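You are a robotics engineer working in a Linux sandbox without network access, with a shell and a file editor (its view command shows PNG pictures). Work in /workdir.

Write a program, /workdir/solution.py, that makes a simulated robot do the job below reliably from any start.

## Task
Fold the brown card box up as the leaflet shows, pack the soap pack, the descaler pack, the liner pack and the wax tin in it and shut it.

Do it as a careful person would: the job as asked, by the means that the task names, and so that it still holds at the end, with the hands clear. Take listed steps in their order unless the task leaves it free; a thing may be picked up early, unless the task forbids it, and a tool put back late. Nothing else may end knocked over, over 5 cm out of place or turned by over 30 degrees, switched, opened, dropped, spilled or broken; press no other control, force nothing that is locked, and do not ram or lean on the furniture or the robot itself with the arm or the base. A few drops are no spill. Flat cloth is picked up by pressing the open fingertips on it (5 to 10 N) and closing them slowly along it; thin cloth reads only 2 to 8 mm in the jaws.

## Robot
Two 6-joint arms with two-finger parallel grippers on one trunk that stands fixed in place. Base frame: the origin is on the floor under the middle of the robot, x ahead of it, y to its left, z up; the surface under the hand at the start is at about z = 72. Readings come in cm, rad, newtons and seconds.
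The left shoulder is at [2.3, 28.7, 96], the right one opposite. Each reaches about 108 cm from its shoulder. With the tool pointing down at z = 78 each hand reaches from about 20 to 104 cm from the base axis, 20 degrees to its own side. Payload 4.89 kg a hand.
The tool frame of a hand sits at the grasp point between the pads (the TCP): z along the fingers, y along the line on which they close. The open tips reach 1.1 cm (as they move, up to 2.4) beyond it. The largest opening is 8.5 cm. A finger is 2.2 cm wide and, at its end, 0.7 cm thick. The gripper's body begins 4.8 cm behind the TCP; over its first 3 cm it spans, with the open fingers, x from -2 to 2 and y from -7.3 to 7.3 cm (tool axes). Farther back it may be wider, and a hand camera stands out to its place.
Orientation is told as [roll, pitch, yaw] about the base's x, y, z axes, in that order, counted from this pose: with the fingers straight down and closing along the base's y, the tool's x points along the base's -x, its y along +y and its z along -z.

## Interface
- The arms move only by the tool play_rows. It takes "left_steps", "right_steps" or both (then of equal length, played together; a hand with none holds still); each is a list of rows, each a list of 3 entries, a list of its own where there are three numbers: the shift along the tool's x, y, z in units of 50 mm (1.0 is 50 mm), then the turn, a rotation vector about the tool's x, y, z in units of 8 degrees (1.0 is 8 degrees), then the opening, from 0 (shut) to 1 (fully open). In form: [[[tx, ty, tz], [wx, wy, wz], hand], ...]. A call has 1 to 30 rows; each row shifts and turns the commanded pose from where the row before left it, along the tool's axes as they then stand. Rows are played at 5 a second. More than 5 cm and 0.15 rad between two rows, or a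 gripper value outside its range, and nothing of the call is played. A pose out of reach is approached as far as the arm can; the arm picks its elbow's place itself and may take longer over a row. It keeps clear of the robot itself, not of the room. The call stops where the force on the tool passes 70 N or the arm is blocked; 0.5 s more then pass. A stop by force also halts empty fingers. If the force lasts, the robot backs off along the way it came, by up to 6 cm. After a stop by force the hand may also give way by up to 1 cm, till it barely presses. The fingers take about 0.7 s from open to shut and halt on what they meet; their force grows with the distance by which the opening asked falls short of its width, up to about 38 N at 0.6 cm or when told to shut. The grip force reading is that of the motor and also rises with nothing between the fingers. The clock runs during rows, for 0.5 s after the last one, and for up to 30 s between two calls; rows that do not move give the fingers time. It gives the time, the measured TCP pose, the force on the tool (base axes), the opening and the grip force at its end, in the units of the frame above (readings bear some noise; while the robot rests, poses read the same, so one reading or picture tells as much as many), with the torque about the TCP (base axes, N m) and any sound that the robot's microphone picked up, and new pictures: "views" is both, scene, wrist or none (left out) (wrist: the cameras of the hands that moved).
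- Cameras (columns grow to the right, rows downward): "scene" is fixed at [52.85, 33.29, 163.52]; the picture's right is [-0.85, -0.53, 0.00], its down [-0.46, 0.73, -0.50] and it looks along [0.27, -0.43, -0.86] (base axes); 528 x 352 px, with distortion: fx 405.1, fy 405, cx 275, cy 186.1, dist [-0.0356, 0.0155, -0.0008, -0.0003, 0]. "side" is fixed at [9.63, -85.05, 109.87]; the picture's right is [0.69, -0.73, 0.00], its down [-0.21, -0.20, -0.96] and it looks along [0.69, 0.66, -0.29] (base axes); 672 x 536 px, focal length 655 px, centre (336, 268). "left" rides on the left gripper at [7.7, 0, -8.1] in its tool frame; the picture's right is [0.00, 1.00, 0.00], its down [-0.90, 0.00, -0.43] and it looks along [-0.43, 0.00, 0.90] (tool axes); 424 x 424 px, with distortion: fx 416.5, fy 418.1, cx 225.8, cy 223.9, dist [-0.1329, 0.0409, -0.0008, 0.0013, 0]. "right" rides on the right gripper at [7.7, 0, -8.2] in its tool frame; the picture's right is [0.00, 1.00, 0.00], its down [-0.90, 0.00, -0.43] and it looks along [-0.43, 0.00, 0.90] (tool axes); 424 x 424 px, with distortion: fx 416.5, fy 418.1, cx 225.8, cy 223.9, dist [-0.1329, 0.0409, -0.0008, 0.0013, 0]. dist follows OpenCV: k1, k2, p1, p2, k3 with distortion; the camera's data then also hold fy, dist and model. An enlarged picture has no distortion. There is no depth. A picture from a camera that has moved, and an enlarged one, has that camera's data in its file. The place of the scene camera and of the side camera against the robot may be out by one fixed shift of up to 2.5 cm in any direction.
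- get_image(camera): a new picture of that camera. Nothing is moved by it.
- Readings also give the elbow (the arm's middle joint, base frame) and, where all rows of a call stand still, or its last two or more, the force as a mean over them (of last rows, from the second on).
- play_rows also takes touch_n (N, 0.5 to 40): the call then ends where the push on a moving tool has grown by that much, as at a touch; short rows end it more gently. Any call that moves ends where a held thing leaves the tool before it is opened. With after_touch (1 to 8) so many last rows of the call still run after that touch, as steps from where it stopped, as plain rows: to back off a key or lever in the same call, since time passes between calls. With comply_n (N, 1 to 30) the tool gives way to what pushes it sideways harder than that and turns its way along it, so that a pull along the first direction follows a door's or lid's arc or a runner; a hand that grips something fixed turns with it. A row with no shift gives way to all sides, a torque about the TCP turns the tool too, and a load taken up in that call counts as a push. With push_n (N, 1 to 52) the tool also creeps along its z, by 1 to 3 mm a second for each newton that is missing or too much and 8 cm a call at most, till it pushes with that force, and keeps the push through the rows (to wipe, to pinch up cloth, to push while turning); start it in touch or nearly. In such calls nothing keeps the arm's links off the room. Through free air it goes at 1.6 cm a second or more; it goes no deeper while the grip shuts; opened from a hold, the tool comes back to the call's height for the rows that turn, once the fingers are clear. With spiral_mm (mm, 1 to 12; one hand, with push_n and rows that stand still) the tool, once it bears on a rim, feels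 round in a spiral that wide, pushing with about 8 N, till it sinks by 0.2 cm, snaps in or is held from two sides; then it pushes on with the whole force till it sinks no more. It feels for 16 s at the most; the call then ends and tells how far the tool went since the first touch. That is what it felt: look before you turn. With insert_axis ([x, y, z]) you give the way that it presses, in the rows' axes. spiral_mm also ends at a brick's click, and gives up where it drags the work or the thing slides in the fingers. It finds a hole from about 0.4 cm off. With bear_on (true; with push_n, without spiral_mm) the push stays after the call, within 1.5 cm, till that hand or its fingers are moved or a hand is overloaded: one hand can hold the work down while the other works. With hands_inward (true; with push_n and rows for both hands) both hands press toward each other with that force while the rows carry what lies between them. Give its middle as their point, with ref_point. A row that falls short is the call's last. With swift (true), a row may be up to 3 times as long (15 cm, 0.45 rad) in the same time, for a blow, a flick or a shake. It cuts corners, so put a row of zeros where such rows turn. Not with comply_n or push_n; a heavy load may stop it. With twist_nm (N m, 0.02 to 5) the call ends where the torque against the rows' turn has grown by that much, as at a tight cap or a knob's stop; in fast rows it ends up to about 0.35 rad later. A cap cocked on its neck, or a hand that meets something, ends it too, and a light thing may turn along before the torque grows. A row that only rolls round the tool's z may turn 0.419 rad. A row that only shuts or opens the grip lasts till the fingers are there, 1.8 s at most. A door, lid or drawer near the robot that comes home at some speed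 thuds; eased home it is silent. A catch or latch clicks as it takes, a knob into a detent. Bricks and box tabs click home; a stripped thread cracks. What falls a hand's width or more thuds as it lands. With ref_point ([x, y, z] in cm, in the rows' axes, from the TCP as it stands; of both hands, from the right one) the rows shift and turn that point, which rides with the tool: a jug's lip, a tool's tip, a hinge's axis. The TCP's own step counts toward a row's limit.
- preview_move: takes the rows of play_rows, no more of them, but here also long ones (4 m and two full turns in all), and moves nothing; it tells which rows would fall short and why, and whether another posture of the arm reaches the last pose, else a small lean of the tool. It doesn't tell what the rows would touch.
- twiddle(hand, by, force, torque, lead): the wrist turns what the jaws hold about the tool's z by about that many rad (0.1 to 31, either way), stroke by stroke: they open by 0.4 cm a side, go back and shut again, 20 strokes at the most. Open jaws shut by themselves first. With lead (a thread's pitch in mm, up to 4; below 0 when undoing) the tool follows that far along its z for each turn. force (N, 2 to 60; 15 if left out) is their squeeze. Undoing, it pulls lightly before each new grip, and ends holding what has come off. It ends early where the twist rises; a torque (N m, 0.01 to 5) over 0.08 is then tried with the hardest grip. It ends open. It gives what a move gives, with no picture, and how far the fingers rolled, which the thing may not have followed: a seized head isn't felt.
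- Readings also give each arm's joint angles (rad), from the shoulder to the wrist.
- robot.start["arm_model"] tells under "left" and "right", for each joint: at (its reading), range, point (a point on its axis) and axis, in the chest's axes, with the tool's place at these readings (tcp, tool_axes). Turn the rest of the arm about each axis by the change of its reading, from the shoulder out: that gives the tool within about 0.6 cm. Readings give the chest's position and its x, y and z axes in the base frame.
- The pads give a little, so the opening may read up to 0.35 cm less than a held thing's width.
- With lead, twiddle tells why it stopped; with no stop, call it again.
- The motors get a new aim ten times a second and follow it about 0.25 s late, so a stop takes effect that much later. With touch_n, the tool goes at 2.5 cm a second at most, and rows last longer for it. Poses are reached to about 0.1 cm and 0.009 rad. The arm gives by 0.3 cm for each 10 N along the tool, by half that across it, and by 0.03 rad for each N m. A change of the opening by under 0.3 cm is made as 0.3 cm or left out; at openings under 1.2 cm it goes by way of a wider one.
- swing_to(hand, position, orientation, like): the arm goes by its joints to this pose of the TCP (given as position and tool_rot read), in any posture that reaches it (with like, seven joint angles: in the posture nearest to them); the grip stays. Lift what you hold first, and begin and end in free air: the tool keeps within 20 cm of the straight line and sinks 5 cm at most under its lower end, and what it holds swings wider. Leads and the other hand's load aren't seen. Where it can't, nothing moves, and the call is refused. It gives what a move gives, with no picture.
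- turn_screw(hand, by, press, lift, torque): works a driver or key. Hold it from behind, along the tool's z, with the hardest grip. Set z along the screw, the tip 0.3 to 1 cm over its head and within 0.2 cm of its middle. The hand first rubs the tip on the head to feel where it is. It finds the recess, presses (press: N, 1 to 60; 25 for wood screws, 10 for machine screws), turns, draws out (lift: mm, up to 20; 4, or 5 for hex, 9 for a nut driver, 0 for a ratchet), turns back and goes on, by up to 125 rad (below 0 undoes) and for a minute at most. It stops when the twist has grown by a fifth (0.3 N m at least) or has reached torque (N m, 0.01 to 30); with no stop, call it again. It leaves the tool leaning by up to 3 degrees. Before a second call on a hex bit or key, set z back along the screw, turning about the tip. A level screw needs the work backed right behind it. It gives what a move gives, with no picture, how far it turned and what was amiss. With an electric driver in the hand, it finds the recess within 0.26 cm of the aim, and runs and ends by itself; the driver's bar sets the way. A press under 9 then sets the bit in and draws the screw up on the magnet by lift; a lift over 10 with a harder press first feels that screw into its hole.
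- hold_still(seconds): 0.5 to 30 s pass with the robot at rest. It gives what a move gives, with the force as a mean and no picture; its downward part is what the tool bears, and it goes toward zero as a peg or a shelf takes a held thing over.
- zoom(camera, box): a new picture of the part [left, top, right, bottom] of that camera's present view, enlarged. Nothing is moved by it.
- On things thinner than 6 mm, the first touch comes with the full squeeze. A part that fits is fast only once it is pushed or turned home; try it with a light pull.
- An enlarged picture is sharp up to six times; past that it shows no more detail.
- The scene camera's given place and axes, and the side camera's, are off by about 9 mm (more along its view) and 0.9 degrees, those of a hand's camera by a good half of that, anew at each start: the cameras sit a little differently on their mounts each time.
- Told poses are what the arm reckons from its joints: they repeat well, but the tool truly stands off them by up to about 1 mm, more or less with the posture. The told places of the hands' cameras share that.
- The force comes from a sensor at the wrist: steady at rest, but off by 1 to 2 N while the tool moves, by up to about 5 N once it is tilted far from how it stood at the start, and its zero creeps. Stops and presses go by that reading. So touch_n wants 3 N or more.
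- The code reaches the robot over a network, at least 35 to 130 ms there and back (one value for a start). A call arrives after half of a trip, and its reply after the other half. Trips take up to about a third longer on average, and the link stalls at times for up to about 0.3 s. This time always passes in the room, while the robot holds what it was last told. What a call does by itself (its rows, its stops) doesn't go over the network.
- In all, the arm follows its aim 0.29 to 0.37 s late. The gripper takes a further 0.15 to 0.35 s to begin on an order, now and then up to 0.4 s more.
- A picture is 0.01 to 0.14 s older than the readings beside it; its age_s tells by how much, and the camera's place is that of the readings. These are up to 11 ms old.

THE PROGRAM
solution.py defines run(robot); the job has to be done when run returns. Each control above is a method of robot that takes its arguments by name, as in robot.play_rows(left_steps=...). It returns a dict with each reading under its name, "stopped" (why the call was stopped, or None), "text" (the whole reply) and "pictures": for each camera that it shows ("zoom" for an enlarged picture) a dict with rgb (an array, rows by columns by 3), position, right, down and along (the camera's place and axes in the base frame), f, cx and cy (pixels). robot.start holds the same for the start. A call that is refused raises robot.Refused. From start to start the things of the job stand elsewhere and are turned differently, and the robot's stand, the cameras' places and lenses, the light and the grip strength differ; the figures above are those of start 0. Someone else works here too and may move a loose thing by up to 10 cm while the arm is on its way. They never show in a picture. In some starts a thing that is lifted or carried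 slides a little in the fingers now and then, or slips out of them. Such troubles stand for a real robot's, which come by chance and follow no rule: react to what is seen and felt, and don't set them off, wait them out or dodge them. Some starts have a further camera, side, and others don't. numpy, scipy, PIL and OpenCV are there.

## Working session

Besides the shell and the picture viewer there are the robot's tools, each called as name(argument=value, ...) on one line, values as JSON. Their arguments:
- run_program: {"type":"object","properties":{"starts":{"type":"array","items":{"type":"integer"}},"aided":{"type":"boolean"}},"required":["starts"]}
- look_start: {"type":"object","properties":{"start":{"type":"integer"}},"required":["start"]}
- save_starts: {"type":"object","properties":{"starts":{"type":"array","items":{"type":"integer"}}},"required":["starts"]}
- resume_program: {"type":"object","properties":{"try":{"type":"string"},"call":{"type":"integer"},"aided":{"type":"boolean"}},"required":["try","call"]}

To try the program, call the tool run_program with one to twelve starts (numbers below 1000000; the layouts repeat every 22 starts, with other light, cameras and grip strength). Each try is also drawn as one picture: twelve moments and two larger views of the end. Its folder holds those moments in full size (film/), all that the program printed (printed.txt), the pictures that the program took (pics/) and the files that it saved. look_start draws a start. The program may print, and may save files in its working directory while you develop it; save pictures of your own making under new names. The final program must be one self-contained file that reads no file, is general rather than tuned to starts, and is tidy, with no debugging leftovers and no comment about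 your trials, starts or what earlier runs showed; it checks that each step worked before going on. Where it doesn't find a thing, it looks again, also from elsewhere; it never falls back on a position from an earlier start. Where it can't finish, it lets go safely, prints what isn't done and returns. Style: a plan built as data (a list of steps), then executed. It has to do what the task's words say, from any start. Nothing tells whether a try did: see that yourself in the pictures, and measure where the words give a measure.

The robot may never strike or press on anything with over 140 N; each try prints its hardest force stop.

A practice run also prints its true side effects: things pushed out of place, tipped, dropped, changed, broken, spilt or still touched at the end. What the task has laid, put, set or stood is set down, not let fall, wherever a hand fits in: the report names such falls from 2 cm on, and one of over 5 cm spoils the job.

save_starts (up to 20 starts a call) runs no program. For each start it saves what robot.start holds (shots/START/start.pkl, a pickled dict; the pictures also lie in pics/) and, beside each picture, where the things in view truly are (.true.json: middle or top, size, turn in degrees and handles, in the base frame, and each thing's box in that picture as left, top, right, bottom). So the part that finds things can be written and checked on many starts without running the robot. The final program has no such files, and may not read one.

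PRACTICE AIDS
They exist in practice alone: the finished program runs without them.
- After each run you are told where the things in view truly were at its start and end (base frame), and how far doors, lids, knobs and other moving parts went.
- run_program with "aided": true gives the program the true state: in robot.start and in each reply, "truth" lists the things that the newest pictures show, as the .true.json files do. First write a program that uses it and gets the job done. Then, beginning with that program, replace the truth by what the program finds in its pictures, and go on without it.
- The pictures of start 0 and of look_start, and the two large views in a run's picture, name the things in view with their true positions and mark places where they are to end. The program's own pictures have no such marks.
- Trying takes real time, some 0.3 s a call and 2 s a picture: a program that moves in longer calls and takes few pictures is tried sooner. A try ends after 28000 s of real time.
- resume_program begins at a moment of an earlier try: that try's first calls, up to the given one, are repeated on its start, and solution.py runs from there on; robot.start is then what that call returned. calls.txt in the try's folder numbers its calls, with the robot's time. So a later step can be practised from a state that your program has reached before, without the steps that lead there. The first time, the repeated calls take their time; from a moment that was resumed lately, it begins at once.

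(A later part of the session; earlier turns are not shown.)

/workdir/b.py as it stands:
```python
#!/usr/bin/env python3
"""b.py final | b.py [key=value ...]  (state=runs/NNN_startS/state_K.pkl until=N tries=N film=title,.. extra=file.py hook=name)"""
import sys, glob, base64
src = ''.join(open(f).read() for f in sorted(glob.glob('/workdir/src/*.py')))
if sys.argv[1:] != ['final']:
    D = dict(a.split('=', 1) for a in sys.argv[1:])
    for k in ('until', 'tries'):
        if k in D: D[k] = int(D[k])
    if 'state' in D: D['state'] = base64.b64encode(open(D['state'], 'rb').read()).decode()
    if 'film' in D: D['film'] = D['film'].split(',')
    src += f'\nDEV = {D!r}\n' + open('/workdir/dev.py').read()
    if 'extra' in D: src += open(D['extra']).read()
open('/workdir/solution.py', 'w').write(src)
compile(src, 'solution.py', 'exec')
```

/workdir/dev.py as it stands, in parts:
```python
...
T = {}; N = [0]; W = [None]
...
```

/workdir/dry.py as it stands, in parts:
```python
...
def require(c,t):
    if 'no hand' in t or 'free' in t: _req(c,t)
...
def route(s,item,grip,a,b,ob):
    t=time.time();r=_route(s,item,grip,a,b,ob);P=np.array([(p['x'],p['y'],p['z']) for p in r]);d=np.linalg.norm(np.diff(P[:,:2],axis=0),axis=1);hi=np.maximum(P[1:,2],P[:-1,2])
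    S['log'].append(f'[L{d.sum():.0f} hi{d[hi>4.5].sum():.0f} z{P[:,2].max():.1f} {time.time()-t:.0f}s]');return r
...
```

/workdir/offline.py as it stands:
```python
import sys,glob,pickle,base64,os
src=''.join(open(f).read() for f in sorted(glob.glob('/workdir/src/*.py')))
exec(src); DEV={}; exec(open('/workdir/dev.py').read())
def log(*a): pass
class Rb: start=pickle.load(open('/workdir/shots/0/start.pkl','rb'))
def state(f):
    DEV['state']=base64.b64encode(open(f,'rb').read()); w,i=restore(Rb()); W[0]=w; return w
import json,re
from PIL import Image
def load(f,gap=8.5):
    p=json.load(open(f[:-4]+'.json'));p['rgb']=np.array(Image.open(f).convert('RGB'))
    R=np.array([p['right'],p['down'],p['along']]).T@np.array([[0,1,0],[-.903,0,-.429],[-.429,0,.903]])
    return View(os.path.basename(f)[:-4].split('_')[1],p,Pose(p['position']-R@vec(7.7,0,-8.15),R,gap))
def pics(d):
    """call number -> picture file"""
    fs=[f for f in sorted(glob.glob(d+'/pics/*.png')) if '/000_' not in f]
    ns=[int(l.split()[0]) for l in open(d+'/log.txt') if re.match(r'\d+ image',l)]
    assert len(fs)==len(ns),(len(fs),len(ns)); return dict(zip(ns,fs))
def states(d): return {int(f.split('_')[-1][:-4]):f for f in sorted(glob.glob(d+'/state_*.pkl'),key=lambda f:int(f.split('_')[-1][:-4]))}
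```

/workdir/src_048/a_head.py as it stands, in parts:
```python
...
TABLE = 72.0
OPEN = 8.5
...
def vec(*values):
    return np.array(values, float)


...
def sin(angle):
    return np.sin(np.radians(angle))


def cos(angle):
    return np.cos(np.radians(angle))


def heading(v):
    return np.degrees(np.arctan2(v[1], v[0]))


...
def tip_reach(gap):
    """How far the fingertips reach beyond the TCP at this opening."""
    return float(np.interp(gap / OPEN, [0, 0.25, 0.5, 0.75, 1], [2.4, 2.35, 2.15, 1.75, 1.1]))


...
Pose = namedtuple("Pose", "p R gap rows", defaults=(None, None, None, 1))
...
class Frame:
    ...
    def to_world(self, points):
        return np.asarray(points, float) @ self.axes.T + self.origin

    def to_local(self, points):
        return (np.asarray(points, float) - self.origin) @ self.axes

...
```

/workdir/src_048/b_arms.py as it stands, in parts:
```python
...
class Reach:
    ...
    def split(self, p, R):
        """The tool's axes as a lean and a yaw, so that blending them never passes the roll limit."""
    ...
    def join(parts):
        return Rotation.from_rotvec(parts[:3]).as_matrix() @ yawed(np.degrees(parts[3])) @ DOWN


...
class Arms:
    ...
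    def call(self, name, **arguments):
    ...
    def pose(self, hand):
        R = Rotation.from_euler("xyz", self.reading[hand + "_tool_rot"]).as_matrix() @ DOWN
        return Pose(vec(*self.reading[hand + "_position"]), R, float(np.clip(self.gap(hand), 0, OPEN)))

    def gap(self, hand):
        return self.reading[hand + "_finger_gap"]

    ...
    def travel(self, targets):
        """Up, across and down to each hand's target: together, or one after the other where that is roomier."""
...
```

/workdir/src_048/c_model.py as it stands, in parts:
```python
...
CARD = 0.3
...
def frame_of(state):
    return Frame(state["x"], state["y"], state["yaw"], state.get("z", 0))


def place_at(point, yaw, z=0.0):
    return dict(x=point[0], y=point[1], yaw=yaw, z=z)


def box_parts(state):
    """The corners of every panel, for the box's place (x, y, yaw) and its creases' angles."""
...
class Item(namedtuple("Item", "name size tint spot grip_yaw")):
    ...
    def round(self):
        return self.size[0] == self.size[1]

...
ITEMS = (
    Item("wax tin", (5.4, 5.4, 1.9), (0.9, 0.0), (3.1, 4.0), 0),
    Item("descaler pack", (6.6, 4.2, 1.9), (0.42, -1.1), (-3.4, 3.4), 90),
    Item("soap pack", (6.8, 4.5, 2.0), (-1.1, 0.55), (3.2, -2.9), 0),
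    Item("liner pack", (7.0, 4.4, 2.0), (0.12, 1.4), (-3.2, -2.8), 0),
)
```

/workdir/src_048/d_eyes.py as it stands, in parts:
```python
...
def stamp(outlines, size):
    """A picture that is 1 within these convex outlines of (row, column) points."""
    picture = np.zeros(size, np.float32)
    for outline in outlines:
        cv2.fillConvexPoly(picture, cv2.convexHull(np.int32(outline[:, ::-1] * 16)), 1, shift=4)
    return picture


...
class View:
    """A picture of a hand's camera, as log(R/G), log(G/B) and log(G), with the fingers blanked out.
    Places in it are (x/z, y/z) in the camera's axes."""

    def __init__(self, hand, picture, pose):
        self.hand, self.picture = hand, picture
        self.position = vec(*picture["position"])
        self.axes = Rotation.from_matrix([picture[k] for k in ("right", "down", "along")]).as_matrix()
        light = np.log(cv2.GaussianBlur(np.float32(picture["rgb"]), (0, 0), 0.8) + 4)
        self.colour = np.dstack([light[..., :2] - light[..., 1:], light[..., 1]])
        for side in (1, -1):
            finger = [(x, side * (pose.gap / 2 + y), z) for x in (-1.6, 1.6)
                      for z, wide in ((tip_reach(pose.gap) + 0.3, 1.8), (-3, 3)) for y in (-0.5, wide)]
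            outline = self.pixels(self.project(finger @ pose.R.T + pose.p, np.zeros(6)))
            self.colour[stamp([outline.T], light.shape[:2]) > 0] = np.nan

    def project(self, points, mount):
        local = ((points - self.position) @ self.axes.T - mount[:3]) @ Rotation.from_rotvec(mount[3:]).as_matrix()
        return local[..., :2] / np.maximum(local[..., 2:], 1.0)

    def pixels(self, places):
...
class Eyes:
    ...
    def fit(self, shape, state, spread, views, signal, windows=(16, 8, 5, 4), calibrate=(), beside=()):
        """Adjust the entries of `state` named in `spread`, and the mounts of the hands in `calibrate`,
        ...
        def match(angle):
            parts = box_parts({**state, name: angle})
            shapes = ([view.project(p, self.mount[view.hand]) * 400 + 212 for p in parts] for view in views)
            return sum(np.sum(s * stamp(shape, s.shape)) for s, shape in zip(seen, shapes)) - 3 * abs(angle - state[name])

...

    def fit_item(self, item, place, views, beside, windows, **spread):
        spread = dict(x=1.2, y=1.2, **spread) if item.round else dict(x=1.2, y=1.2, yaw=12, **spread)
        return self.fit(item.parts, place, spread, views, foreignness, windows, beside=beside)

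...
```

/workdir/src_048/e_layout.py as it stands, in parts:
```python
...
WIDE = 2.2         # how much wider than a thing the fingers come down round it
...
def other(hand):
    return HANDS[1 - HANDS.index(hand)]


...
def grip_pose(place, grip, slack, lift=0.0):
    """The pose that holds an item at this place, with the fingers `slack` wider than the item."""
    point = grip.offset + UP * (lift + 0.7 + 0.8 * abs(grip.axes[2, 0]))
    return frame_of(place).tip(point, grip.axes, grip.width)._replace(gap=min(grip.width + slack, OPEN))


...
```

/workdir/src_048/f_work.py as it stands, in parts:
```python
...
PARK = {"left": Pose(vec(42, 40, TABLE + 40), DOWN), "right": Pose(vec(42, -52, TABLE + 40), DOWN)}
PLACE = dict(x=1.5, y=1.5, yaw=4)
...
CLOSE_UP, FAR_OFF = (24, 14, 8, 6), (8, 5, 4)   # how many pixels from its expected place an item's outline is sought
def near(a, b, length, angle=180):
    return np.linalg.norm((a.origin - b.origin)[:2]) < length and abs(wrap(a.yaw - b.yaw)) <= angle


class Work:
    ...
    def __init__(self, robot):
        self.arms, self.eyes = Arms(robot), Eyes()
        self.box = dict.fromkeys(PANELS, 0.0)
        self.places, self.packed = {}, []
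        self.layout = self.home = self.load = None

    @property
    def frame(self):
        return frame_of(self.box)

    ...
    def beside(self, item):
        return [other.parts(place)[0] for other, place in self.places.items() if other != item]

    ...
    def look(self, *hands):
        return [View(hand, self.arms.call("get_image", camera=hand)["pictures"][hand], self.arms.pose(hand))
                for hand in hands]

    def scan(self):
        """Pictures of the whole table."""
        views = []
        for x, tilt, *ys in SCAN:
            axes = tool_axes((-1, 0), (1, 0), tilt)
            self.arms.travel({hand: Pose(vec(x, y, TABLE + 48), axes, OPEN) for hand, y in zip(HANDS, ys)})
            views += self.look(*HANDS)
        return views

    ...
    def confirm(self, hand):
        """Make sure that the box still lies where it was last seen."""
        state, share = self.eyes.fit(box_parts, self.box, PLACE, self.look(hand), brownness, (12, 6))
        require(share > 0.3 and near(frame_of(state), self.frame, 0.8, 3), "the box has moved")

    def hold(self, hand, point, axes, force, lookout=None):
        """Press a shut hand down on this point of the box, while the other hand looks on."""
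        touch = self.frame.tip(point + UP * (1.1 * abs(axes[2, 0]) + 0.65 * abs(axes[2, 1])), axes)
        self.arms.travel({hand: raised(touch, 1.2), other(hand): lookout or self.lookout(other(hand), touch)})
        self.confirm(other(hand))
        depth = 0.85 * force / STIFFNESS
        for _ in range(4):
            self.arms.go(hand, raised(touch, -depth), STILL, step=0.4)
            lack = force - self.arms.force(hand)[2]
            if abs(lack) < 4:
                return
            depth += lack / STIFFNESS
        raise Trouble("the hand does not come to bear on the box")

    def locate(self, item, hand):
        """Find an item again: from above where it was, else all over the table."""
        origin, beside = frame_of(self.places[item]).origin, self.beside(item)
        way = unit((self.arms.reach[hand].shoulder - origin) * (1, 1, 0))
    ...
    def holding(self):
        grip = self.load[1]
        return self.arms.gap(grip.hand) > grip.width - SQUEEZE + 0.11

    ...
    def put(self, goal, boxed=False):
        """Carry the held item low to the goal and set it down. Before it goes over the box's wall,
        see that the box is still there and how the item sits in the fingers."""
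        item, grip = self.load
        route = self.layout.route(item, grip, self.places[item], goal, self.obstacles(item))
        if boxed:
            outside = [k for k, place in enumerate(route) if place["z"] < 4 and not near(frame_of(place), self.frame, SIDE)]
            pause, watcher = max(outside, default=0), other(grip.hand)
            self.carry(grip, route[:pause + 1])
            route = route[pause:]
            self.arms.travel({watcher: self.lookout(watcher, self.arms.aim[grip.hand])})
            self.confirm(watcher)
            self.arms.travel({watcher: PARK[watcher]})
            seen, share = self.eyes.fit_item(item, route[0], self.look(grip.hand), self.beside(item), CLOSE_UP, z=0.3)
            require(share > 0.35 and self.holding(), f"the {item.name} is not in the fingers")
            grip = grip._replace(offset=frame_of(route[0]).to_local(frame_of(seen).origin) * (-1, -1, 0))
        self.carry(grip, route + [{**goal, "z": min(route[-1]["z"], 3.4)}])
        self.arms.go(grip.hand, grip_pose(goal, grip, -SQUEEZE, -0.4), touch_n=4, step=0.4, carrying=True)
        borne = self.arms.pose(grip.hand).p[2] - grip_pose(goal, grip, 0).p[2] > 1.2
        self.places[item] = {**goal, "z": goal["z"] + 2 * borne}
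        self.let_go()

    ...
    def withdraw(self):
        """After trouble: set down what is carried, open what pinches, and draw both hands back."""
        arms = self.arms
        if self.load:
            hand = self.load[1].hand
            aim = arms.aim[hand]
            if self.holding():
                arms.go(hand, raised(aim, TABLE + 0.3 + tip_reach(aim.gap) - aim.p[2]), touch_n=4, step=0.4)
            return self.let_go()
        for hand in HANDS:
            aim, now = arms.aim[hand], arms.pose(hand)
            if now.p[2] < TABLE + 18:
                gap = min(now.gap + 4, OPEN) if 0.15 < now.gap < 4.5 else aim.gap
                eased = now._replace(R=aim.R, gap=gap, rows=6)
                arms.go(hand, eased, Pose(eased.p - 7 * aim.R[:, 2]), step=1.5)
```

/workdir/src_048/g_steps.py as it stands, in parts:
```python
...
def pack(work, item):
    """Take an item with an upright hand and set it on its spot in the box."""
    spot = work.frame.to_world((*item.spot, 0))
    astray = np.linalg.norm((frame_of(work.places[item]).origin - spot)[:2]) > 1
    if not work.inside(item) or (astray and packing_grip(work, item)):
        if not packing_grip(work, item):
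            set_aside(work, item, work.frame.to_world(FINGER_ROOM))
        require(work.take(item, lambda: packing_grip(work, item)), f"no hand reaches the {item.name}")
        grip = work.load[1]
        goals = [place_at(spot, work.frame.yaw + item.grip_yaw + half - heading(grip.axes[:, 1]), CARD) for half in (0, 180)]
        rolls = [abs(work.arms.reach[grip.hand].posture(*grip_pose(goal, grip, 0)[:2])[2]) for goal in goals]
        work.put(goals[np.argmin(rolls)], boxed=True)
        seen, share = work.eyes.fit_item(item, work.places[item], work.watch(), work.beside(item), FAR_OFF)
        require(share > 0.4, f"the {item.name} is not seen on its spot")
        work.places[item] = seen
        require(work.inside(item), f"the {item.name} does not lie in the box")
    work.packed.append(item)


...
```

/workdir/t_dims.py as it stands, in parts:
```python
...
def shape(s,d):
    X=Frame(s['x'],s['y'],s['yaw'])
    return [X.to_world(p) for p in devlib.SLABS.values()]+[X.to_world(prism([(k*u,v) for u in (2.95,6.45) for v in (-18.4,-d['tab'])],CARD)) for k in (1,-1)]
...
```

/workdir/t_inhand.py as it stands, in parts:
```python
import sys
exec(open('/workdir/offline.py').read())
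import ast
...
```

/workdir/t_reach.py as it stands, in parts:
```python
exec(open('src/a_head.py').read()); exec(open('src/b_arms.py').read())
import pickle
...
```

```bash
cd /workdir; grep -B3 "held thing left" runs/04[568]_*/log.txt | cut -c1-200 | grep -v "^--" | tail -60
```

```text
runs/048_start26/log.txt:149 t=392 4rows |l [ 2.91 -7.74  1.18] F[ 0 -6  2] g=0.96/2 |r [-4.21 -6.87  5.38] F[ 6  3 25] g=0.0/27 fw=90 iw=98 ls=89 rs=89 wt=82 ['heard: click, click', 'stopped in row 4
runs/048_start26/log.txt-221 t=595 9rows |l [-20.43 -20.69   1.27] F[1 0 0] g=7.6/0  
runs/048_start26/log.txt-222 t=599 10rows |l [-20.43 -20.7    0.73] F[1 0 0] g=5.36/19  
runs/048_start26/log.txt-  [222] take wax  err=[ 0.2 -0.   0. ] at [-20.3 -20.7   0.9] left tilt 0 w 5.4
runs/048_start26/log.txt:223 t=602 10rows |l [ -2.93 -14.52   1.87] F[ 0  0 -1] g=5.24/6  ['stopped in row 8 (left hand): the held thing left the tool; the commanded pose is now the measured one']
runs/048_start28/log.txt-127 t=326 23rows |l [-0.09 -7.67  5.78] F[ 1 -5 -1] g=8.51/1 |r [-0.18  4.99  0.67] F[ 6  1 42] g=0.0/19 fw=52 lfe=76 ls=75 rfe=77 rs=77 
runs/048_start28/log.txt-128 t=330 15rows |l [-0.11 -7.29  5.13] F[ 0 -3  2] g=4.51/1 |r [-0.21  5.01  0.67] F[ 5  1 42] g=0.0/19 fw=89 iw=72 lfe=92 rfe=89 wt=-0 
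runs/048_start28/log.txt-129 t=333 12rows |l [-0.15 -6.99  4.79] F[ 6 -4 29] g=3.89/7 |r [-0.22  5.01  0.67] F[ 3  1 40] g=0.0/19 fw=91 iw=88 lfe=98 ls=79 rfe=94 rs=78 wt=5 
runs/048_start28/log.txt:130 t=335 11rows |l [-0.28 -7.08  4.58] F[ 0 -4  0] g=2.92/6 |r [-0.32  5.07  0.78] F[3 1 7] g=0.0/19 bw=1 fw=90 iw=108 lfe=90 ls=82 rfe=90 rs=81 box[-0.4  0.  -0.5] ['stopped
runs/048_start28/log.txt-133 t=343 9rows |l [-0.29 -8.09  2.57] F[-4 -3 10] g=0.93/28 |r [-0.35  5.07  0.67] F[ 4  0 46] g=0.0/19 iw=123 ls=88 rs=88 wt=56 
runs/048_start28/log.txt-134 t=347 12rows |l [ 2.92 -7.84  1.39] F[-2  3  1] g=1.44/1 |r [-0.36  5.06  0.67] F[ 4  0 46] g=0.0/19 wt=48 
runs/048_start28/log.txt-135 t=351 16rows |l [ 2.94 -7.89  1.32] F[1 0 2] g=1.52/2 |r [-4.07 -7.33  6.44] F[ 0 -1 -1] g=0.0/23 iw=122 wt=49 box[-0.3 -0.1 -0.5] 
runs/048_start28/log.txt:136 t=354 8rows |l [ 2.98 -8.02  1.28] F[0 0 0] g=1.18/8 |r [-4.09 -7.32  5.66] F[ 3  0 11] g=0.0/24 wt=53 ['stopped in row 8 (left hand): the held thing left the tool; the co
runs/048_start31/log.txt-163 t=395 4rows |l [ 2.9  -8.03  1.13] F[ 0 -2  3] g=1.03/4 |r [-3.94 -7.2   5.5 ] F[ 4  2 16] g=0.0/34 wt=58 
runs/048_start31/log.txt-164 t=396 4rows |l [ 2.9  -8.06  1.1 ] F[-1 -4  2] g=0.95/3 |r [-3.98 -7.17  5.31] F[ 5  4 23] g=0.0/34 fw=90 iw=101 wt=79 
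runs/048_start31/log.txt-165 t=398 4rows |l [ 2.89 -8.07  1.09] F[-2 -4  2] g=0.95/2 |r [-4.   -7.18  5.28] F[ 7  6 28] g=0.0/34 iw=100 wt=81 ['heard: click, click']
runs/048_start31/log.txt:166 t=398 7rows |l [ 2.92 -7.92  1.11] F[1 0 2] g=0.95/2 |r [-3.9  -7.29  6.1 ] F[0 0 0] g=0.0/35  ['stopped in row 1 (left hand): the held thing left the tool; the commanded 
runs/048_start32/log.txt-140 t=367 16rows |l [ 2.88 -8.1   1.1 ] F[ 0 -2 -2] g=1.47/2 |r [-4.09 -7.32  6.69] F[ 0 -1  5] g=0.0/28 iw=121 
runs/048_start32/log.txt-141 t=371 8rows |l [ 2.87 -8.15  1.09] F[-1 -3 -2] g=1.09/4 |r [-4.09 -7.29  5.49] F[2 1 7] g=0.0/27 wt=57 
runs/048_start32/log.txt-142 t=372 4rows |l [ 2.91 -8.16  1.11] F[-2 -3 -2] g=1.04/3 |r [-4.09 -7.28  5.43] F[ 4  2 17] g=0.0/29 iw=119 wt=59 
runs/048_start32/log.txt:143 t=374 4rows |l [ 2.91 -8.17  1.13] F[-2 -5 -2] g=0.96/2 |r [-4.1  -7.25  5.42] F[ 6  3 22] g=0.0/28 iw=111 wt=68 ['stopped in row 4 (left hand): the held thing left the to
runs/048_start32/log.txt-260 t=679 8rows |l [-23.   -38.96   1.18] F[0 0 0] g=6.64/0  
runs/048_start32/log.txt-261 t=682 10rows |l [-23.01 -38.96   0.73] F[0 0 0] g=4.35/6  
runs/048_start32/log.txt-  [261] take line err=[-0.  -0.1 -0.2] at [-23.  -39.1   1. ] left tilt 0 w 4.4
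runs/048_start32/log.txt:262 t=687 16rows |l [ -6.43 -14.23   2.08] F[ 0 -1  3] g=4.08/0  ['stopped in row 16 (left hand): the held thing left the tool; the commanded pose is now the measured one']
runs/048_start33/log.txt-133 t=344 16rows |l [ 2.9  -7.84  1.14] F[1 0 3] g=1.49/3 |r [-3.96 -7.26  6.71] F[0 0 0] g=0.0/32 iw=121 box[-0.3 -0.   0.1] 
runs/048_start33/log.txt-134 t=348 9rows |l [ 2.89 -7.92  1.07] F[ 0 -1  1] g=0.99/4 |r [-4.11 -7.19  5.54] F[ 5  1 11] g=0.0/32 iw=120 wt=58 box[-0.2  0.2  0.1] 
runs/048_start33/log.txt-135 t=349 4rows |l [ 2.89 -7.93  1.07] F[-1 -2  1] g=0.96/3 |r [-4.11 -7.18  5.51] F[ 6  3 20] g=0.0/32 wt=60 
runs/048_start33/log.txt:136 t=351 4rows |l [ 3.01 -7.92  1.19] F[-1 -2  1] g=0.99/1 |r [-4.12 -7.13  5.36] F[ 7  3 24] g=0.0/32 fw=90 iw=98 wt=82 ['heard: click, click', 'stopped in row 4 (left hand)
runs/048_start36/log.txt-160 t=418 16rows |l [ 2.84 -7.63  1.15] F[1 0 2] g=1.51/2 |r [-4.28 -6.88  6.73] F[-1  0  0] g=0.0/13 iw=121 
runs/048_start36/log.txt-161 t=421 9rows |l [ 2.87 -7.74  1.11] F[ 1 -1  1] g=1.04/4 |r [-4.17 -6.89  5.57] F[ 3  1 12] g=0.0/14 iw=120 wt=57 
runs/048_start36/log.txt-162 t=422 4rows |l [ 2.86 -7.77  1.1 ] F[ 0 -2  1] g=1.01/4 |r [-4.18 -6.89  5.53] F[ 3  3 20] g=0.0/13 iw=119 wt=60 
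runs/048_start36/log.txt:163 t=424 4rows |l [ 2.85 -7.8   1.1 ] F[ 0 -4  0] g=0.95/3 |r [-4.19 -6.84  5.38] F[ 5  4 24] g=0.0/13 fw=90 iw=100 wt=81 ['heard: click, click', 'stopped in row 4 (left hand
runs/048_start40/log.txt-145 t=369 23rows |l [ 0.02 -7.57  5.66] F[ 0 -4 -1] g=8.53/1 |r [-0.18  5.46  0.64] F[ 4 10 37] g=0.0/14 fw=47 ls=74 rfe=75 rs=76 box[-0.2  0.4  0.4] 
runs/048_start40/log.txt-146 t=372 16rows |l [-0.14 -6.99  4.99] F[-1 -3  3] g=4.59/1 |r [-0.2   5.43  0.64] F[ 3  9 37] g=0.0/14 fw=88 iw=70 lfe=93 rfe=89 rs=75 
runs/048_start40/log.txt-147 t=376 12rows |l [-0.18 -6.72  4.94] F[ 8 -6 33] g=4.0/8 |r [-0.22  5.43  0.64] F[ 2 10 35] g=0.0/14 fw=92 iw=81 lfe=103 ls=77 rfe=98 rs=78 wt=7 
runs/048_start40/log.txt:148 t=378 11rows |l [-0.34 -6.53  5.15] F[ 3 -3  6] g=2.97/4 |r [-0.35  5.5   0.67] F[2 0 7] g=0.0/14 iw=92 lfe=102 ls=80 rfe=96 rs=79 wt=2 box[-0.3  0.5 -0.6] ['stopped in ro
runs/048_start41/log.txt-151 t=395 9rows |l [-0.26 -7.7   2.53] F[ 2 -3 14] g=0.92/38 |r [-0.3   5.45  0.68] F[ 3  8 41] g=0.0/28 iw=122 ls=88 rs=88 wt=57 
runs/048_start41/log.txt-152 t=399 12rows |l [ 2.72 -7.49  1.37] F[-2  4  3] g=1.44/2 |r [-0.31  5.41  0.68] F[ 3  6 42] g=0.0/28 wt=49 
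runs/048_start41/log.txt-153 t=403 16rows |l [ 2.76 -7.58  1.28] F[1 2 4] g=1.48/2 |r [-4.01 -6.92  6.58] F[1 1 2] g=0.0/31 iw=121 wt=50 box[-0.2  0.3 -0.2] 
runs/048_start41/log.txt:154 t=406 8rows |l [ 2.82 -7.66  1.23] F[1 1 2] g=1.0/6 |r [-4.23 -6.86  5.6 ] F[ 4  1 11] g=0.0/30 wt=58 box[-0.1  0.5 -0.2] ['stopped in row 8 (left hand): the held thing le
runs/048_start42/log.txt-138 t=346 23rows |l [-0.04 -7.52  5.69] F[ 1 -4 -1] g=8.51/1 |r [-0.32  5.49  0.66] F[ 5  9 38] g=0.0/31 fw=45 ls=76 rs=78 wt=-0 box[-0.5  0.5 -0. ] 
runs/048_start42/log.txt-139 t=350 16rows |l [-0.3  -6.85  5.03] F[ 1 -3  1] g=4.48/0 |r [-0.35  5.45  0.66] F[ 4  8 37] g=0.0/30 fw=86 iw=74 lfe=88 rfe=88 rs=76 
runs/048_start42/log.txt-140 t=353 12rows |l [-0.33 -6.5   4.76] F[ 6 -3 28] g=3.84/7 |r [-0.35  5.45  0.66] F[ 2  8 36] g=0.0/31 fw=92 iw=89 lfe=97 ls=79 rfe=95 rs=79 wt=6 
runs/048_start42/log.txt:141 t=356 11rows |l [-0.46 -6.78  3.37] F[ 0  5 17] g=2.6/3 |r [-0.49  5.52  0.73] F[ 3  8 37] g=0.0/30 fw=90 iw=118 lfe=90 ls=85 rfe=90 rs=85 wt=18 ['stopped in row 11 (left 
runs/048_start42/log.txt:142 t=358 1rows |l [-0.32 -6.95  2.87] F[0 2 4] g=2.69/10 |r [-0.6   5.55  0.69] F[ 1 -1  5] g=0.0/31 iw=122 box[-0.7  0.2 -0. ] ['stopped in row 1 (left hand): the held thing
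runs/048_start42/log.txt-146 t=369 12rows |l [ 2.73 -7.69  1.21] F[-5  4  2] g=1.43/2 |r [-0.53  5.39  0.65] F[-3  7 40] g=0.0/31 iw=122 wt=50 
runs/048_start42/log.txt-147 t=373 16rows |l [ 2.76 -7.7   1.12] F[-1  2  1] g=1.48/2 |r [-4.16 -6.84  6.61] F[0 0 0] g=0.0/24 iw=121 wt=51 box[-0.5  0.1 -0. ] 
runs/048_start42/log.txt-148 t=377 8rows |l [ 2.92 -7.58  1.19] F[-3  1  0] g=1.93/1 |r [-4.2  -6.89  5.53] F[3 1 9] g=0.0/23 iw=115 wt=56 box[-0.5  0.3 -0. ] 
runs/048_start42/log.txt:149 t=378 4rows |l [ 2.89 -7.75  1.14] F[-2  2  0] g=1.01/4 |r [-4.25 -6.86  5.58] F[0 1 3] g=0.0/23 iw=120 wt=58 ['stopped in row 1 (left hand): the held thing left the tool;
runs/048_start42/log.txt-150 t=379 3rows |l [ 2.83 -7.73  1.11] F[1 0 1] g=0.95/3 |r [-4.34 -6.85  5.46] F[ 5  2 20] g=0.0/24 iw=119 wt=60 
runs/048_start42/log.txt:151 t=381 4rows |l [ 2.8  -7.74  1.12] F[-1 -1 -1] g=0.95/2 |r [-4.36 -6.81  5.36] F[ 4  4 23] g=0.0/23 fw=90 iw=100 wt=80 ['heard: click, click', 'stopped in row 4 (left hand
runs/048_start43/log.txt-143 t=364 23rows |l [ 0.03 -7.55  5.68] F[ 1 -6  0] g=8.57/0 |r [-0.2   5.16  0.65] F[ 6  4 40] g=0.0/24 fw=50 lfe=76 ls=77 rfe=76 rs=76 
runs/048_start43/log.txt-144 t=367 16rows |l [-0.07 -7.12  5.1 ] F[ 1 -3  3] g=4.6/1 |r [-0.23  5.17  0.65] F[ 5  4 40] g=0.0/24 fw=88 iw=72 lfe=89 rfe=90 wt=-0 
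runs/048_start43/log.txt-145 t=371 12rows |l [-0.1  -6.7   4.77] F[ 6 -4 29] g=3.89/8 |r [-0.24  5.17  0.66] F[ 3  4 39] g=0.0/24 fw=92 iw=88 lfe=95 ls=79 rfe=97 rs=79 wt=6 
runs/048_start43/log.txt:146 t=374 11rows |l [-0.24 -6.97  3.14] F[ 3  1 20] g=2.92/15 |r [-0.3   5.16  0.69] F[ 3  4 39] g=0.0/24 fw=90 iw=120 lfe=90 ls=84 rfe=90 rs=84 wt=14 box[-0.5  0.2 -0.4] ['st
runs/048_start43/log.txt-151 t=389 16rows |l [ 2.96 -7.91  1.23] F[3 2 0] g=1.47/2 |r [-4.16 -7.16  6.56] F[0 2 1] g=0.0/25 iw=121 box[-0.5 -0.1 -0.4] 
runs/048_start43/log.txt-152 t=392 8rows |l [ 2.97 -7.96  1.21] F[ 2  1 -1] g=1.05/4 |r [-4.18 -7.13  5.5 ] F[ 2  2 11] g=0.0/24 iw=120 wt=58 box[-0.5  0.1 -0.4] 
runs/048_start43/log.txt-153 t=394 4rows |l [ 2.96 -7.99  1.21] F[ 1  0 -1] g=1.01/3 |r [-4.19 -7.12  5.46] F[ 5  3 19] g=0.0/24 iw=119 wt=59 
runs/048_start43/log.txt:154 t=396 4rows |l [ 2.96 -8.01  1.21] F[ 0 -2 -1] g=0.92/34 |r [-4.17 -7.09  5.36] F[ 4  4 24] g=0.0/25 fw=90 iw=99 wt=81 ['heard: click, click', 'stopped in row 4 (left hand
```

```bash
cd /workdir; python3 - <<'E'
import re
def sub(f,a,b):
    s=open(f).read(); assert s.count(a)==1,(f,a,s.count(a)); open(f,'w').write(s.replace(a,b))
sub('src/d_eyes.py','''    """A picture of a hand's camera, as log(R/G), log(G/B) and log(G), with the fingers blanked out.
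    Places in it are (x/z, y/z) in the camera's axes."""

    def __init__(self, hand, picture, pose):''','''    """A picture of a hand's camera, as log(R/G), log(G/B) and log(G), with the fingers and the `balls`
    of the other arm blanked out. Places in it are (x/z, y/z) in the camera's axes."""

    def __init__(self, hand, picture, pose, balls):''')
sub('src/d_eyes.py','''        for side in (1, -1):
            finger = [(x, side * (pose.gap / 2 + y), z) for x in (-1.6, 1.6)
                      for z, wide in ((tip_reach(pose.gap) + 0.3, 1.8), (-3, 3)) for y in (-0.5, wide)]
            outline = self.pixels(self.project(finger @ pose.R.T + pose.p, np.zeros(6)))
            self.colour[stamp([outline.T], light.shape[:2]) > 0] = np.nan
''','''        ring = [(cos(a), sin(a), 0) for a in range(0, 360, 30)] @ self.axes
        blanked = [middle + radius * ring for middle, radius in zip(*balls) if (middle - self.position) @ self.axes[2] > 5]
        for side in (1, -1):
            finger = [(x, side * (pose.gap / 2 + y), z) for x in (-1.6, 1.6)
                      for z, wide in ((tip_reach(pose.gap) + 0.3, 1.8), (-3, 3)) for y in (-0.5, wide)]
            blanked.append(finger @ pose.R.T + pose.p)
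        outlines = [self.pixels(self.project(points, np.zeros(6))).T for points in blanked]
        self.colour[stamp(outlines, light.shape[:2]) > 0] = np.nan
''')
sub('src/b_arms.py','''    def gap(self, hand):''','''    def balls(self, hand):
        return self.reach[hand].balls(self.pose(hand))

    def gap(self, hand):''')
sub('src/f_work.py','''        return [View(hand, self.arms.call("get_image", camera=hand)["pictures"][hand], self.arms.pose(hand))
                for hand in hands]''','''        arms = self.arms
        return [View(hand, arms.call("get_image", camera=hand)["pictures"][hand], arms.pose(hand), arms.balls(other(hand)))
                for hand in hands]''')
sub('offline.py','''def load(f,gap=8.5):
    p=json.load''','''def pose_of(f,gap=8.5):
    p=json.load(open(f[:-4]+'.json'))
    R=np.array([p['right'],p['down'],p['along']]).T@np.array([[0,1,0],[-.903,0,-.429],[-.429,0,.903]])
    return Pose(p['position']-R@vec(7.7,0,-8.15),R,gap)
def load(f,gap=8.5,balls=((),())):
    p=json.load''')
sub('offline.py','''R,gap))
def pics''','''R,gap),balls)
def pics''')
E
cat > t_conf.py <<'E'
import sys
exec(open('/workdir/offline.py').read())
ims=[]
for d in sorted(glob.glob('/workdir/runs/048_*')):
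    sts=states(d);P=pics(d);ks=list(sts);L=open(d+'/log.txt').read().split('\n')
    for i,l in enumerate(L):
        m=re.match(r"   fit (.*?) (\d\.\d\d) (\{.*'z'.*\})",l)
        if not m or 'fit box' not in L[i-3]: continue
        n=int(L[i-1].split()[0]); k=max(k for k in ks if k<n); w=state(sts[k])
        h=os.path.basename(P[n])[:-4].split('_')[1]
        if float(L[i-3].split()[2])>.7: continue
        b=w.arms.reach[h].balls(pose_of(P[n],4.4)); o=[]
        for balls in (((),()),b):
            v=load(P[n-2],8.5,balls); s,q=w.eyes.fit(box_parts,w.box,PLACE,[v],brownness,(12,6)); o.append(f'{q:.2f} {vec(*(s[k]-w.box[k] for k in PLACE))}')
        mv=[]
        for dx,dy in((2,0),(0,2),(0,-2),(-4,3),(0,6)):
            st={**w.box,'x':w.box['x']+dx,'y':w.box['y']+dy}; s,q=w.eyes.fit(box_parts,st,PLACE,[v],brownness,(12,6)); mv.append(f'{q:.2f}/{np.hypot(s["x"]-st["x"],s["y"]-st["y"]):.1f}')
        print(d[-7:],n-2,h,' | '.join(o),'moved:',*mv)
        im=v.picture['rgb'].copy(); im[np.isnan(v.colour[...,0])]+=np.uint8((50,0,0)); ims.append(im[::2,::2])
ims=(ims+[ims[0]*0]*12)[:12]
Image.fromarray(np.vstack([np.hstack(ims[:6]),np.hstack(ims[6:])])).save('/workdir/v/conf.png')
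E
python3 t_conf.py
```

```text
start26 311 right 0.43 [0.07 0.05 0.25] | 0.86 [0.11 0.11 0.7 ] moved: 0.46/0.0 0.75/1.9 0.76/2.1 0.00/0.0 0.15/0.1
start32 234 right 0.30 [-0.04  0.09 -0.2 ] | 0.53 [-0.02  0.12 -0.04] moved: 0.17/0.4 0.47/1.8 0.33/2.5 0.00/0.0 0.20/0.1
start34 227 right 0.32 [ 0.01  0.12 -0.12] | 0.66 [ 0.01  0.14 -0.3 ] moved: 0.17/0.5 0.65/1.9 0.68/2.1 0.00/0.0 0.27/0.2
start34 277 right 0.70 [ 0.05 -0.01 -0.04] | 0.80 [ 0.04 -0.01 -0.07] moved: 0.22/0.0 0.77/2.0 0.75/2.0 0.01/1.6 0.50/5.5
start36 270 right 0.39 [ 0.11  0.07 -0.11] | 0.92 [ 0.1   0.07 -0.13] moved: 0.24/0.2 0.94/1.9 0.71/2.3 0.00/0.0 0.34/0.2
start37 250 right 0.35 [ 0.01 -0.02  0.14] | 0.70 [ 0.01 -0.01  0.14] moved: 0.14/0.0 0.89/2.0 0.43/2.0 0.00/0.0 0.29/0.2
start40 258 right 0.47 [-0.29 -0.42 -2.45] | 0.80 [-0.32 -0.52 -2.89] moved: 0.00/0.0 0.64/0.4 0.78/0.6 0.00/0.0 0.39/0.4
start41 264 right 0.37 [ 0.09 -0.01  0.11] | 0.89 [ 0.1  -0.03  0.1 ] moved: 0.22/0.3 0.87/2.0 0.89/2.0 0.00/0.0 0.32/0.3
start41 279 right 0.43 [-0.01  0.01  0.1 ] | 0.91 [-0.   -0.01  0.06] moved: 0.21/0.3 0.89/1.9 0.67/2.0 0.00/0.0 0.35/0.4
start42 252 right 0.37 [-0.03  0.03  0.09] | 0.58 [0.03 0.12 1.  ] moved: 0.05/0.9 0.60/1.8 0.55/2.1 0.00/0.0 0.17/0.2
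start42 282 right 0.35 [-0.    0.06  0.15] | 0.75 [0.02 0.08 0.66] moved: 0.16/0.3 0.91/1.9 0.75/2.1 0.00/0.0 0.26/0.3
start43 244 right 0.47 [ 0.04 -0.01 -0.06] | 0.75 [-0.01 -0.04  0.26] moved: 0.19/0.0 0.79/2.0 0.41/1.9 0.03/0.1 0.13/0.1
start43 259 right 0.38 [0.12 0.05 0.28] | 0.70 [0.05 0.06 0.21] moved: 0.14/0.0 0.61/1.6 0.42/2.0 0.00/0.0 0.25/0.1
```

View /workdir/v/conf.png

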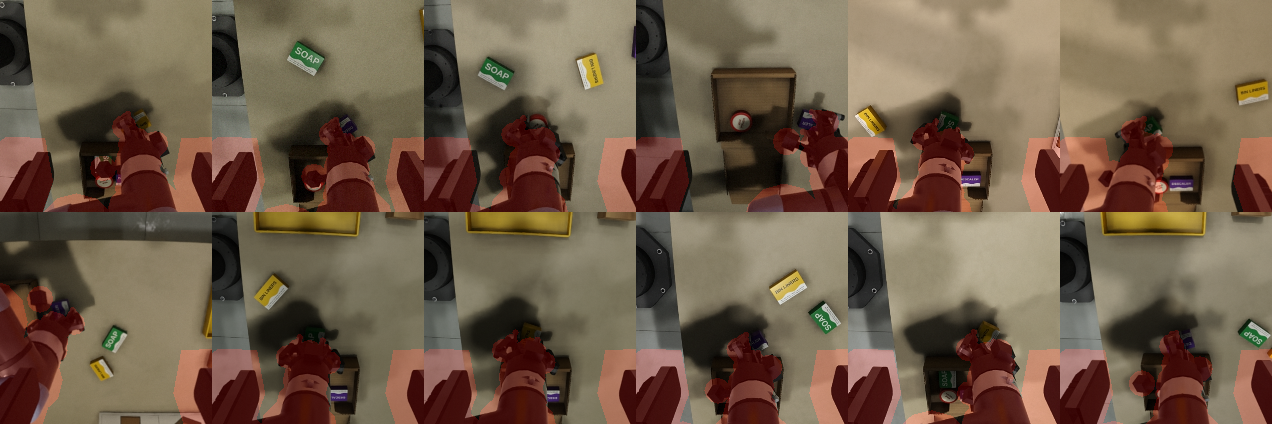

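```bash
cd /workdir; cat > t_box2.py <<'E'
import sys
exec(open('/workdir/offline.py').read())
R={0:[],1:[],2:[]}
for d in sorted(glob.glob('/workdir/runs/048_*')):
    sts=states(d);P=pics(d);ks=list(sts);L=open(d+'/log.txt').read().split('\n');done=0
    for k in ks:
        D=pickle.load(open(sts[k],'rb'))
        if len(D['packed'])==done: continue
        done=len(D['packed'])
        if d.endswith('41') and done==4: a,b=286,287
        else: a,b=k-1,k
        w=state(sts[k]);it=w.packed[-1];views=[load(P[a]),load(P[b])]
        t=T.get(it.name);spot=w.frame.to_world((*it.spot,0))
        g=place_at(spot,w.frame.yaw+(0 if it.name.startswith('desc') else 90),CARD)
        walls=[p for p in box_parts(w.box) if p[:,2].max()>TABLE+2]
        out=[]
        for j,(bes,win) in enumerate(((w.beside(it),FAR_OFF),(w.beside(it)+walls,FAR_OFF),(w.beside(it)+walls,(6,4,3)))):
            s,q=w.eyes.fit_item(it,g,views,bes,win)
            e=np.hypot(s["x"]-t["centre"][0],s["y"]-t["centre"][1]); R[j].append((q,e)); out.append(f'{q:.2f} e={e:.1f}')
        if R[0][-1][0]<.52 or R[1][-1][0]<.6 or R[1][-1][1]>.4: print(d[-7:],k,it.name[:4],' | '.join(out))
for j,r in R.items(): r=np.array(r); print(j,np.sort(r[:,0])[:6],np.median(r[:,0]),np.sort(r[:,1])[-5:])
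E
python3 t_box2.py
```

```text
start26 319 line 0.57 e=0.2 | 0.55 e=0.2 | 0.51 e=0.1
start33 310 line 0.51 e=0.1 | 0.49 e=0.4 | 0.54 e=0.4
start36 278 soap 0.77 e=0.1 | 0.59 e=0.2 | 0.79 e=0.1
start36 293 line 0.55 e=0.1 | 0.73 e=0.9 | 0.54 e=1.0
start37 228 wax  0.53 e=0.1 | 0.59 e=0.2 | 0.71 e=0.2
start37 273 line 0.54 e=0.2 | 0.48 e=0.4 | 0.63 e=0.2
start40 296 line 0.94 e=0.5 | 0.98 e=0.5 | 0.97 e=0.5
start41 302 line 0.40 e=0.9 | 0.51 e=0.2 | 0.42 e=0.6
start42 236 wax  0.51 e=0.2 | 0.57 e=0.2 | 0.57 e=0.3
start42 290 line 0.51 e=0.1 | 0.41 e=0.3 | 0.50 e=0.4
start43 237 wax  0.49 e=0.2 | 0.65 e=0.2 | 0.65 e=0.4
start43 282 line 0.57 e=0.1 | 0.44 e=0.4 | 0.35 e=1.3
0 [0.4  0.49 0.51 0.51 0.51 0.53] 0.6322905620360552 [0.46 0.51 0.66 0.87 1.21]
1 [0.41 0.44 0.48 0.49 0.51 0.55] 0.7188057040998217 [0.4  0.42 0.44 0.46 0.91]
2 [0.35 0.42 0.5  0.51 0.54 0.54] 0.7217399007795889 [0.42 0.46 0.61 0.99 1.29]
```

```bash
cd /workdir; python3 - <<'E'
def sub(f,a,b):
    s=open(f).read(); assert s.count(a)==1,(f,a,s.count(a)); open(f,'w').write(s.replace(a,b))
sub('src/g_steps.py','require(share > 0.4, f"the {item.name} is not seen on its spot")','require(share > 0.3, f"the {item.name} is not seen on its spot")')
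sub('src/f_work.py','require(share > 0.3 and near(frame_of(state), self.frame, 0.8, 3), "the box has moved")','require(share > 0.4 and near(frame_of(state), self.frame, 1.2, 4), "the box is not seen at its place")')
sub('src/f_work.py','''            seen, share = self.eyes.fit_item(item, route[0], self.look(grip.hand), self.beside(item), CLOSE_UP, z=0.3)
            require(share > 0.35 and self.holding(), f"the {item.name} is not in the fingers")
            grip = grip._replace(offset=frame_of(route[0]).to_local(frame_of(seen).origin) * (-1, -1, 0))
''','''            seen, share = self.eyes.fit_item(item, route[0], self.look(grip.hand), self.beside(item), CLOSE_UP)
            require(self.holding(), f"the {item.name} is not in the fingers")
            if share > 0.6:
                grip = grip._replace(offset=-frame_of(route[0]).to_local(frame_of(seen).origin))
''')
sub('src/d_eyes.py','''    def fit_item(self, item, place, views, beside, windows, **spread):
        spread = dict(x=1.2, y=1.2, **spread) if item.round else dict(x=1.2, y=1.2, yaw=12, **spread)''','''    def fit_item(self, item, place, views, beside, windows):
        spread = dict(x=1.2, y=1.2) if item.round else dict(x=1.2, y=1.2, yaw=12)''')
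sub('src/f_work.py','''        for _ in range(4):
            place, grip = self.places[item], choose()
            if not grip:
                return False
            hand = grip.hand
            self.arms.travel({hand: grip_pose(place, grip, WIDE, 4), other(hand): PARK[other(hand)]})
            seen, share = self.eyes.fit_item(item, place, self.look(hand), self.beside(item), CLOSE_UP)
            if share > 0.5 and near(frame_of(seen), frame_of(place), 1.5, 15):
                break
            self.locate(item, hand)
''','''        unmoved = False
        for _ in range(4):
            place, grip = self.places[item], choose()
            if not grip:
                return False
            hand = grip.hand
            self.arms.travel({hand: grip_pose(place, grip, WIDE, 4), other(hand): PARK[other(hand)]})
            seen, share = self.eyes.fit_item(item, place, self.look(hand), self.beside(item), CLOSE_UP)
            if share > 0.5 and near(frame_of(seen), frame_of(place), 1.5, 15):
                break
            if unmoved and share > 0.1:   # the hand's shadow blurs the outline, but it was just seen here from above
                seen = place
                break
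            self.locate(item, hand)
            unmoved = near(frame_of(self.places[item]), frame_of(place), 0.7)
''')
sub('src/f_work.py','''        """Pictures of the whole table."""
        views = []
''','''        """Pictures of the whole table, each time from slightly other places."""
        views, aside = [], next(self.asides)
''')
sub('src/f_work.py','Pose(vec(x, y, TABLE + 48), axes, OPEN)','Pose(vec(x, y + aside, TABLE + 48), axes, OPEN)')
sub('src/f_work.py','''        self.layout = self.home = self.load = None
''','''        self.layout = self.home = self.load = None
        self.asides = itertools.cycle((0, -6, 5))
''')
E
cat > t_inhand2.py <<'E'
exec(open('/workdir/offline.py').read())
r=[]
for d in sorted(glob.glob('/workdir/runs/048_*')):
    sts=states(d);P=pics(d);ks=list(sts);L=open(d+'/log.txt').read().split('\n')
    for i,l in enumerate(L):
        m=re.match(r"   fit (.*?) (\d\.\d\d) (\{.*'z'.*\})",l)
        if not m or 'fit box' not in L[i-3]: continue
        n=int(L[i-1].split()[0]); k=max(k for k in ks if k<n); w=state(sts[k]); it=next(t for t in ITEMS if t.name==m.group(1))
        p=pose_of(P[n],it.size[1]); 
        tip=vec(*map(float,re.search(r'\[(.*?)\]',L[i-2]).group(1).split())); o=w.frame.to_world(tip)
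        g=place_at(o,heading(p.R[:,0]),tip[2]-.7)
        s,q=w.eyes.fit_item(it,g,[load(P[n],it.size[1])],[],CLOSE_UP); r.append((round(q,2),round(np.hypot(s['x']-g['x'],s['y']-g['y']),2)))
print(sorted(r)[:12],sorted(r,key=lambda t:-t[1])[:8])
E
python3 t_inhand2.py; sed -n 1,60p dry.py
```

```text
[(np.float64(0.5), np.float64(0.05)), (np.float64(0.52), np.float64(0.08)), (np.float64(0.52), np.float64(0.2)), (np.float64(0.53), np.float64(0.11)), (np.float64(0.54), np.float64(0.06)), (np.float64(0.54), np.float64(0.07)), (np.float64(0.54), np.float64(0.13)), (np.float64(0.55), np.float64(0.06)), (np.float64(0.55), np.float64(0.08)), (np.float64(0.59), np.float64(0.06)), (np.float64(0.59), np.float64(0.08)), (np.float64(0.59), np.float64(0.18))] [(np.float64(0.71), np.float64(0.23)), (np.float64(0.77), np.float64(0.22)), (np.float64(0.52), np.float64(0.2)), (np.float64(0.99), np.float64(0.2)), (np.float64(0.99), np.float64(0.19)), (np.float64(0.59), np.float64(0.18)), (np.float64(0.71), np.float64(0.18)), (np.float64(0.69), np.float64(0.17))]
"""kinematic dry run of the plan on the 22 layouts"""
import sys,time
exec(open('/workdir/offline.py').read())
import lay
TY={3:27,4:37,9:42,12:42,13:42,14:32,20:37}
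XE={3:35,4:40,9:45,12:40,13:50,14:25,20:45}
class FakeRoom(Room):
    def __init__(s,xe,ty):
        g=table_grid(1.0);s.corner=g[0,0,:2];s.edge=xe;x,y=g[...,0],g[...,1]
        ob=(x<20)|(x>xe+80)|((y>ty-11)&(x>xe+4)&(x<xe+25))|((y>ty-7)&(x>xe+4)&(x<xe+40))|((x>xe+60)&(y>ty-47)&(y<ty-3))|((y<ty-102)&(x>xe+25))|(y<-78)
        tall=(x<20)|(np.hypot(x-xe-33.4,y-ty+2.3)<2)|((x>xe+60)&(y>ty-47)&(y<ty-3))|(y<-82)|(y>58)
        e=ndimage.distance_transform_edt
        s.distance=np.array([e(~ob),e(~ob)]+[e(~tall)]*4+[x*0+50])
S={}
def move(self,ways,step=3.,carrying=False,**o):
    rows=self.rows({h:ways.get(h,[]) for h in HANDS},step);n=len(rows['left'])-1
    S['t']+=n*.22+.8
    m=min(self.reach[h].margin(rows[h]) for h in ways)
    B=[[self.reach[h].balls(q) for h,q in zip(HANDS,pair)] for pair in zip(*rows.values())]
    ap=min(room_between(*b) for b in B)
    w=W[0];low=9
    if w.layout:
        for b in B:
            for mid,r in b:
                z=mid[:,2]-r-TABLE; k=(z<22)&(mid[:,0]>w.layout.room.edge+3)
                rod=np.hypot(*(mid[:,:2]-S['rod']).T)-r-1.5
                if k.any():
                    val=np.where(k,np.where(z<6,w.layout.room.clearance(mid*(1,1,0))-r,rod),99);j=val.argmin()
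                    if val[j]<low: low=val[j];S['why']=f'ball{j} at {mid[j].round()} r{r[j]} rod {S["rod"].round()}'
    import inspect
    where='/'.join(f'{f.function}' for f in inspect.stack()[1:5] if f.function not in('go','carry_out','<module>','travel'))
    for k,v in (('m',m),('ap',ap),('room',low)):
        if v<S['lim'][k]: S['bad'].append(f'{k}={v:.1f} {where}'+(' '+S['why'] if k=='room' else ''))
    self.aim.update({h:rows[h][-1] for h in HANDS});return False
Arms.move=move;Arms.settle=lambda *a:None
Arms.force=lambda s,h:np.zeros(3)
Arms.gap=lambda s,h:.3
_req=require
def require(c,t):
    if 'no hand' in t or 'free' in t: _req(c,t)
Work.look=lambda s,*h:[]
def trk(s,v,e,calibrate=()): s.box.update(e);return True
Work.track=trk;Work.confirm=lambda *a:None
Eyes.fit_item=lambda s,i,st,*a,**k:(st,1)
Eyes.find_item=lambda s,i,v,b:W[0].places[i]
Work.holding=lambda s:True
Arms.pose_real=Arms.pose
def _pose(s,h): return s.aim[h] if hasattr(s,'zero') else s.pose_real(h)
Arms.pose=_pose
_route=Layout.route
def route(s,item,grip,a,b,ob):
    t=time.time();r=_route(s,item,grip,a,b,ob);P=np.array([(p['x'],p['y'],p['z']) for p in r]);d=np.linalg.norm(np.diff(P[:,:2],axis=0),axis=1);hi=np.maximum(P[1:,2],P[:-1,2])
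    S['log'].append(f'[L{d.sum():.0f} hi{d[hi>4.5].sum():.0f} z{P[:,2].max():.1f} {time.time()-t:.0f}s]');return r
Layout.route=route
def hold(self,hand,point,axes,force,lookout=None):
    touch=self.frame.tip(point+UP*(1.1*abs(axes[2,0])+.65*abs(axes[2,1])),axes)
    self.arms.travel({hand:raised(touch,1.2),other(hand):lookout or self.lookout(other(hand),touch)});self.arms.go(hand,touch,STILL,step=.15)
Work.hold=hold
_dn=drag_nearer
def drag_nearer(w):
```

```bash
cd /workdir; sed -i 's/itertools.cycle((0, -6, 5))/itertools.cycle((0, 6, 3))/' src/f_work.py; timeout 500 python3 dry.py 0 5 17 2>&1 | cut -c1-250 | tail -20; ./b.py tries=4; python3 -c "import ast;ast.parse(open('solution.py').read())"
```

```text
0 xe=40 [55.7 -4. ] t=908 lil0 [L8 hi0 z1.2 0s] wal0 [L45 hi18 z6.0 1s] del0 [L27 hi12 z6.0 1s] sor20 [L20 hi0 z1.2 0s] sor0 [L35 hi13 z6.0 1s] lil0 [L23 hi13 z6.0 1s] cpu=9 ['ap=0.4 raise_side']
5 xe=40 [55.7 -4. ] t=880 wal0 [L5 hi0 z1.2 0s] wal0 [L36 hi16 z5.8 1s] del0 [L55 hi13 z5.8 1s] sol0 [L38 hi12 z5.8 1s] lil0 [L46 hi11 z6.0 1s] cpu=9 []
17 xe=50 [ 65.7 -12. ] t=931 wal0 [L13 hi0 z1.2 0s] der0 [L45 hi0 z1.2 0s] wal0 [L36 hi17 z5.8 1s] der0 [L48 hi11 z6.0 1s] sol32 [L13 hi0 z1.2 0s] sor0 [L27 hi12 z6.0 1s] lir0 [L19 hi11 z6.0 1s] cpu=10 ['room=-0.5 put/set_aside/clear_way ball16 at [7
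```

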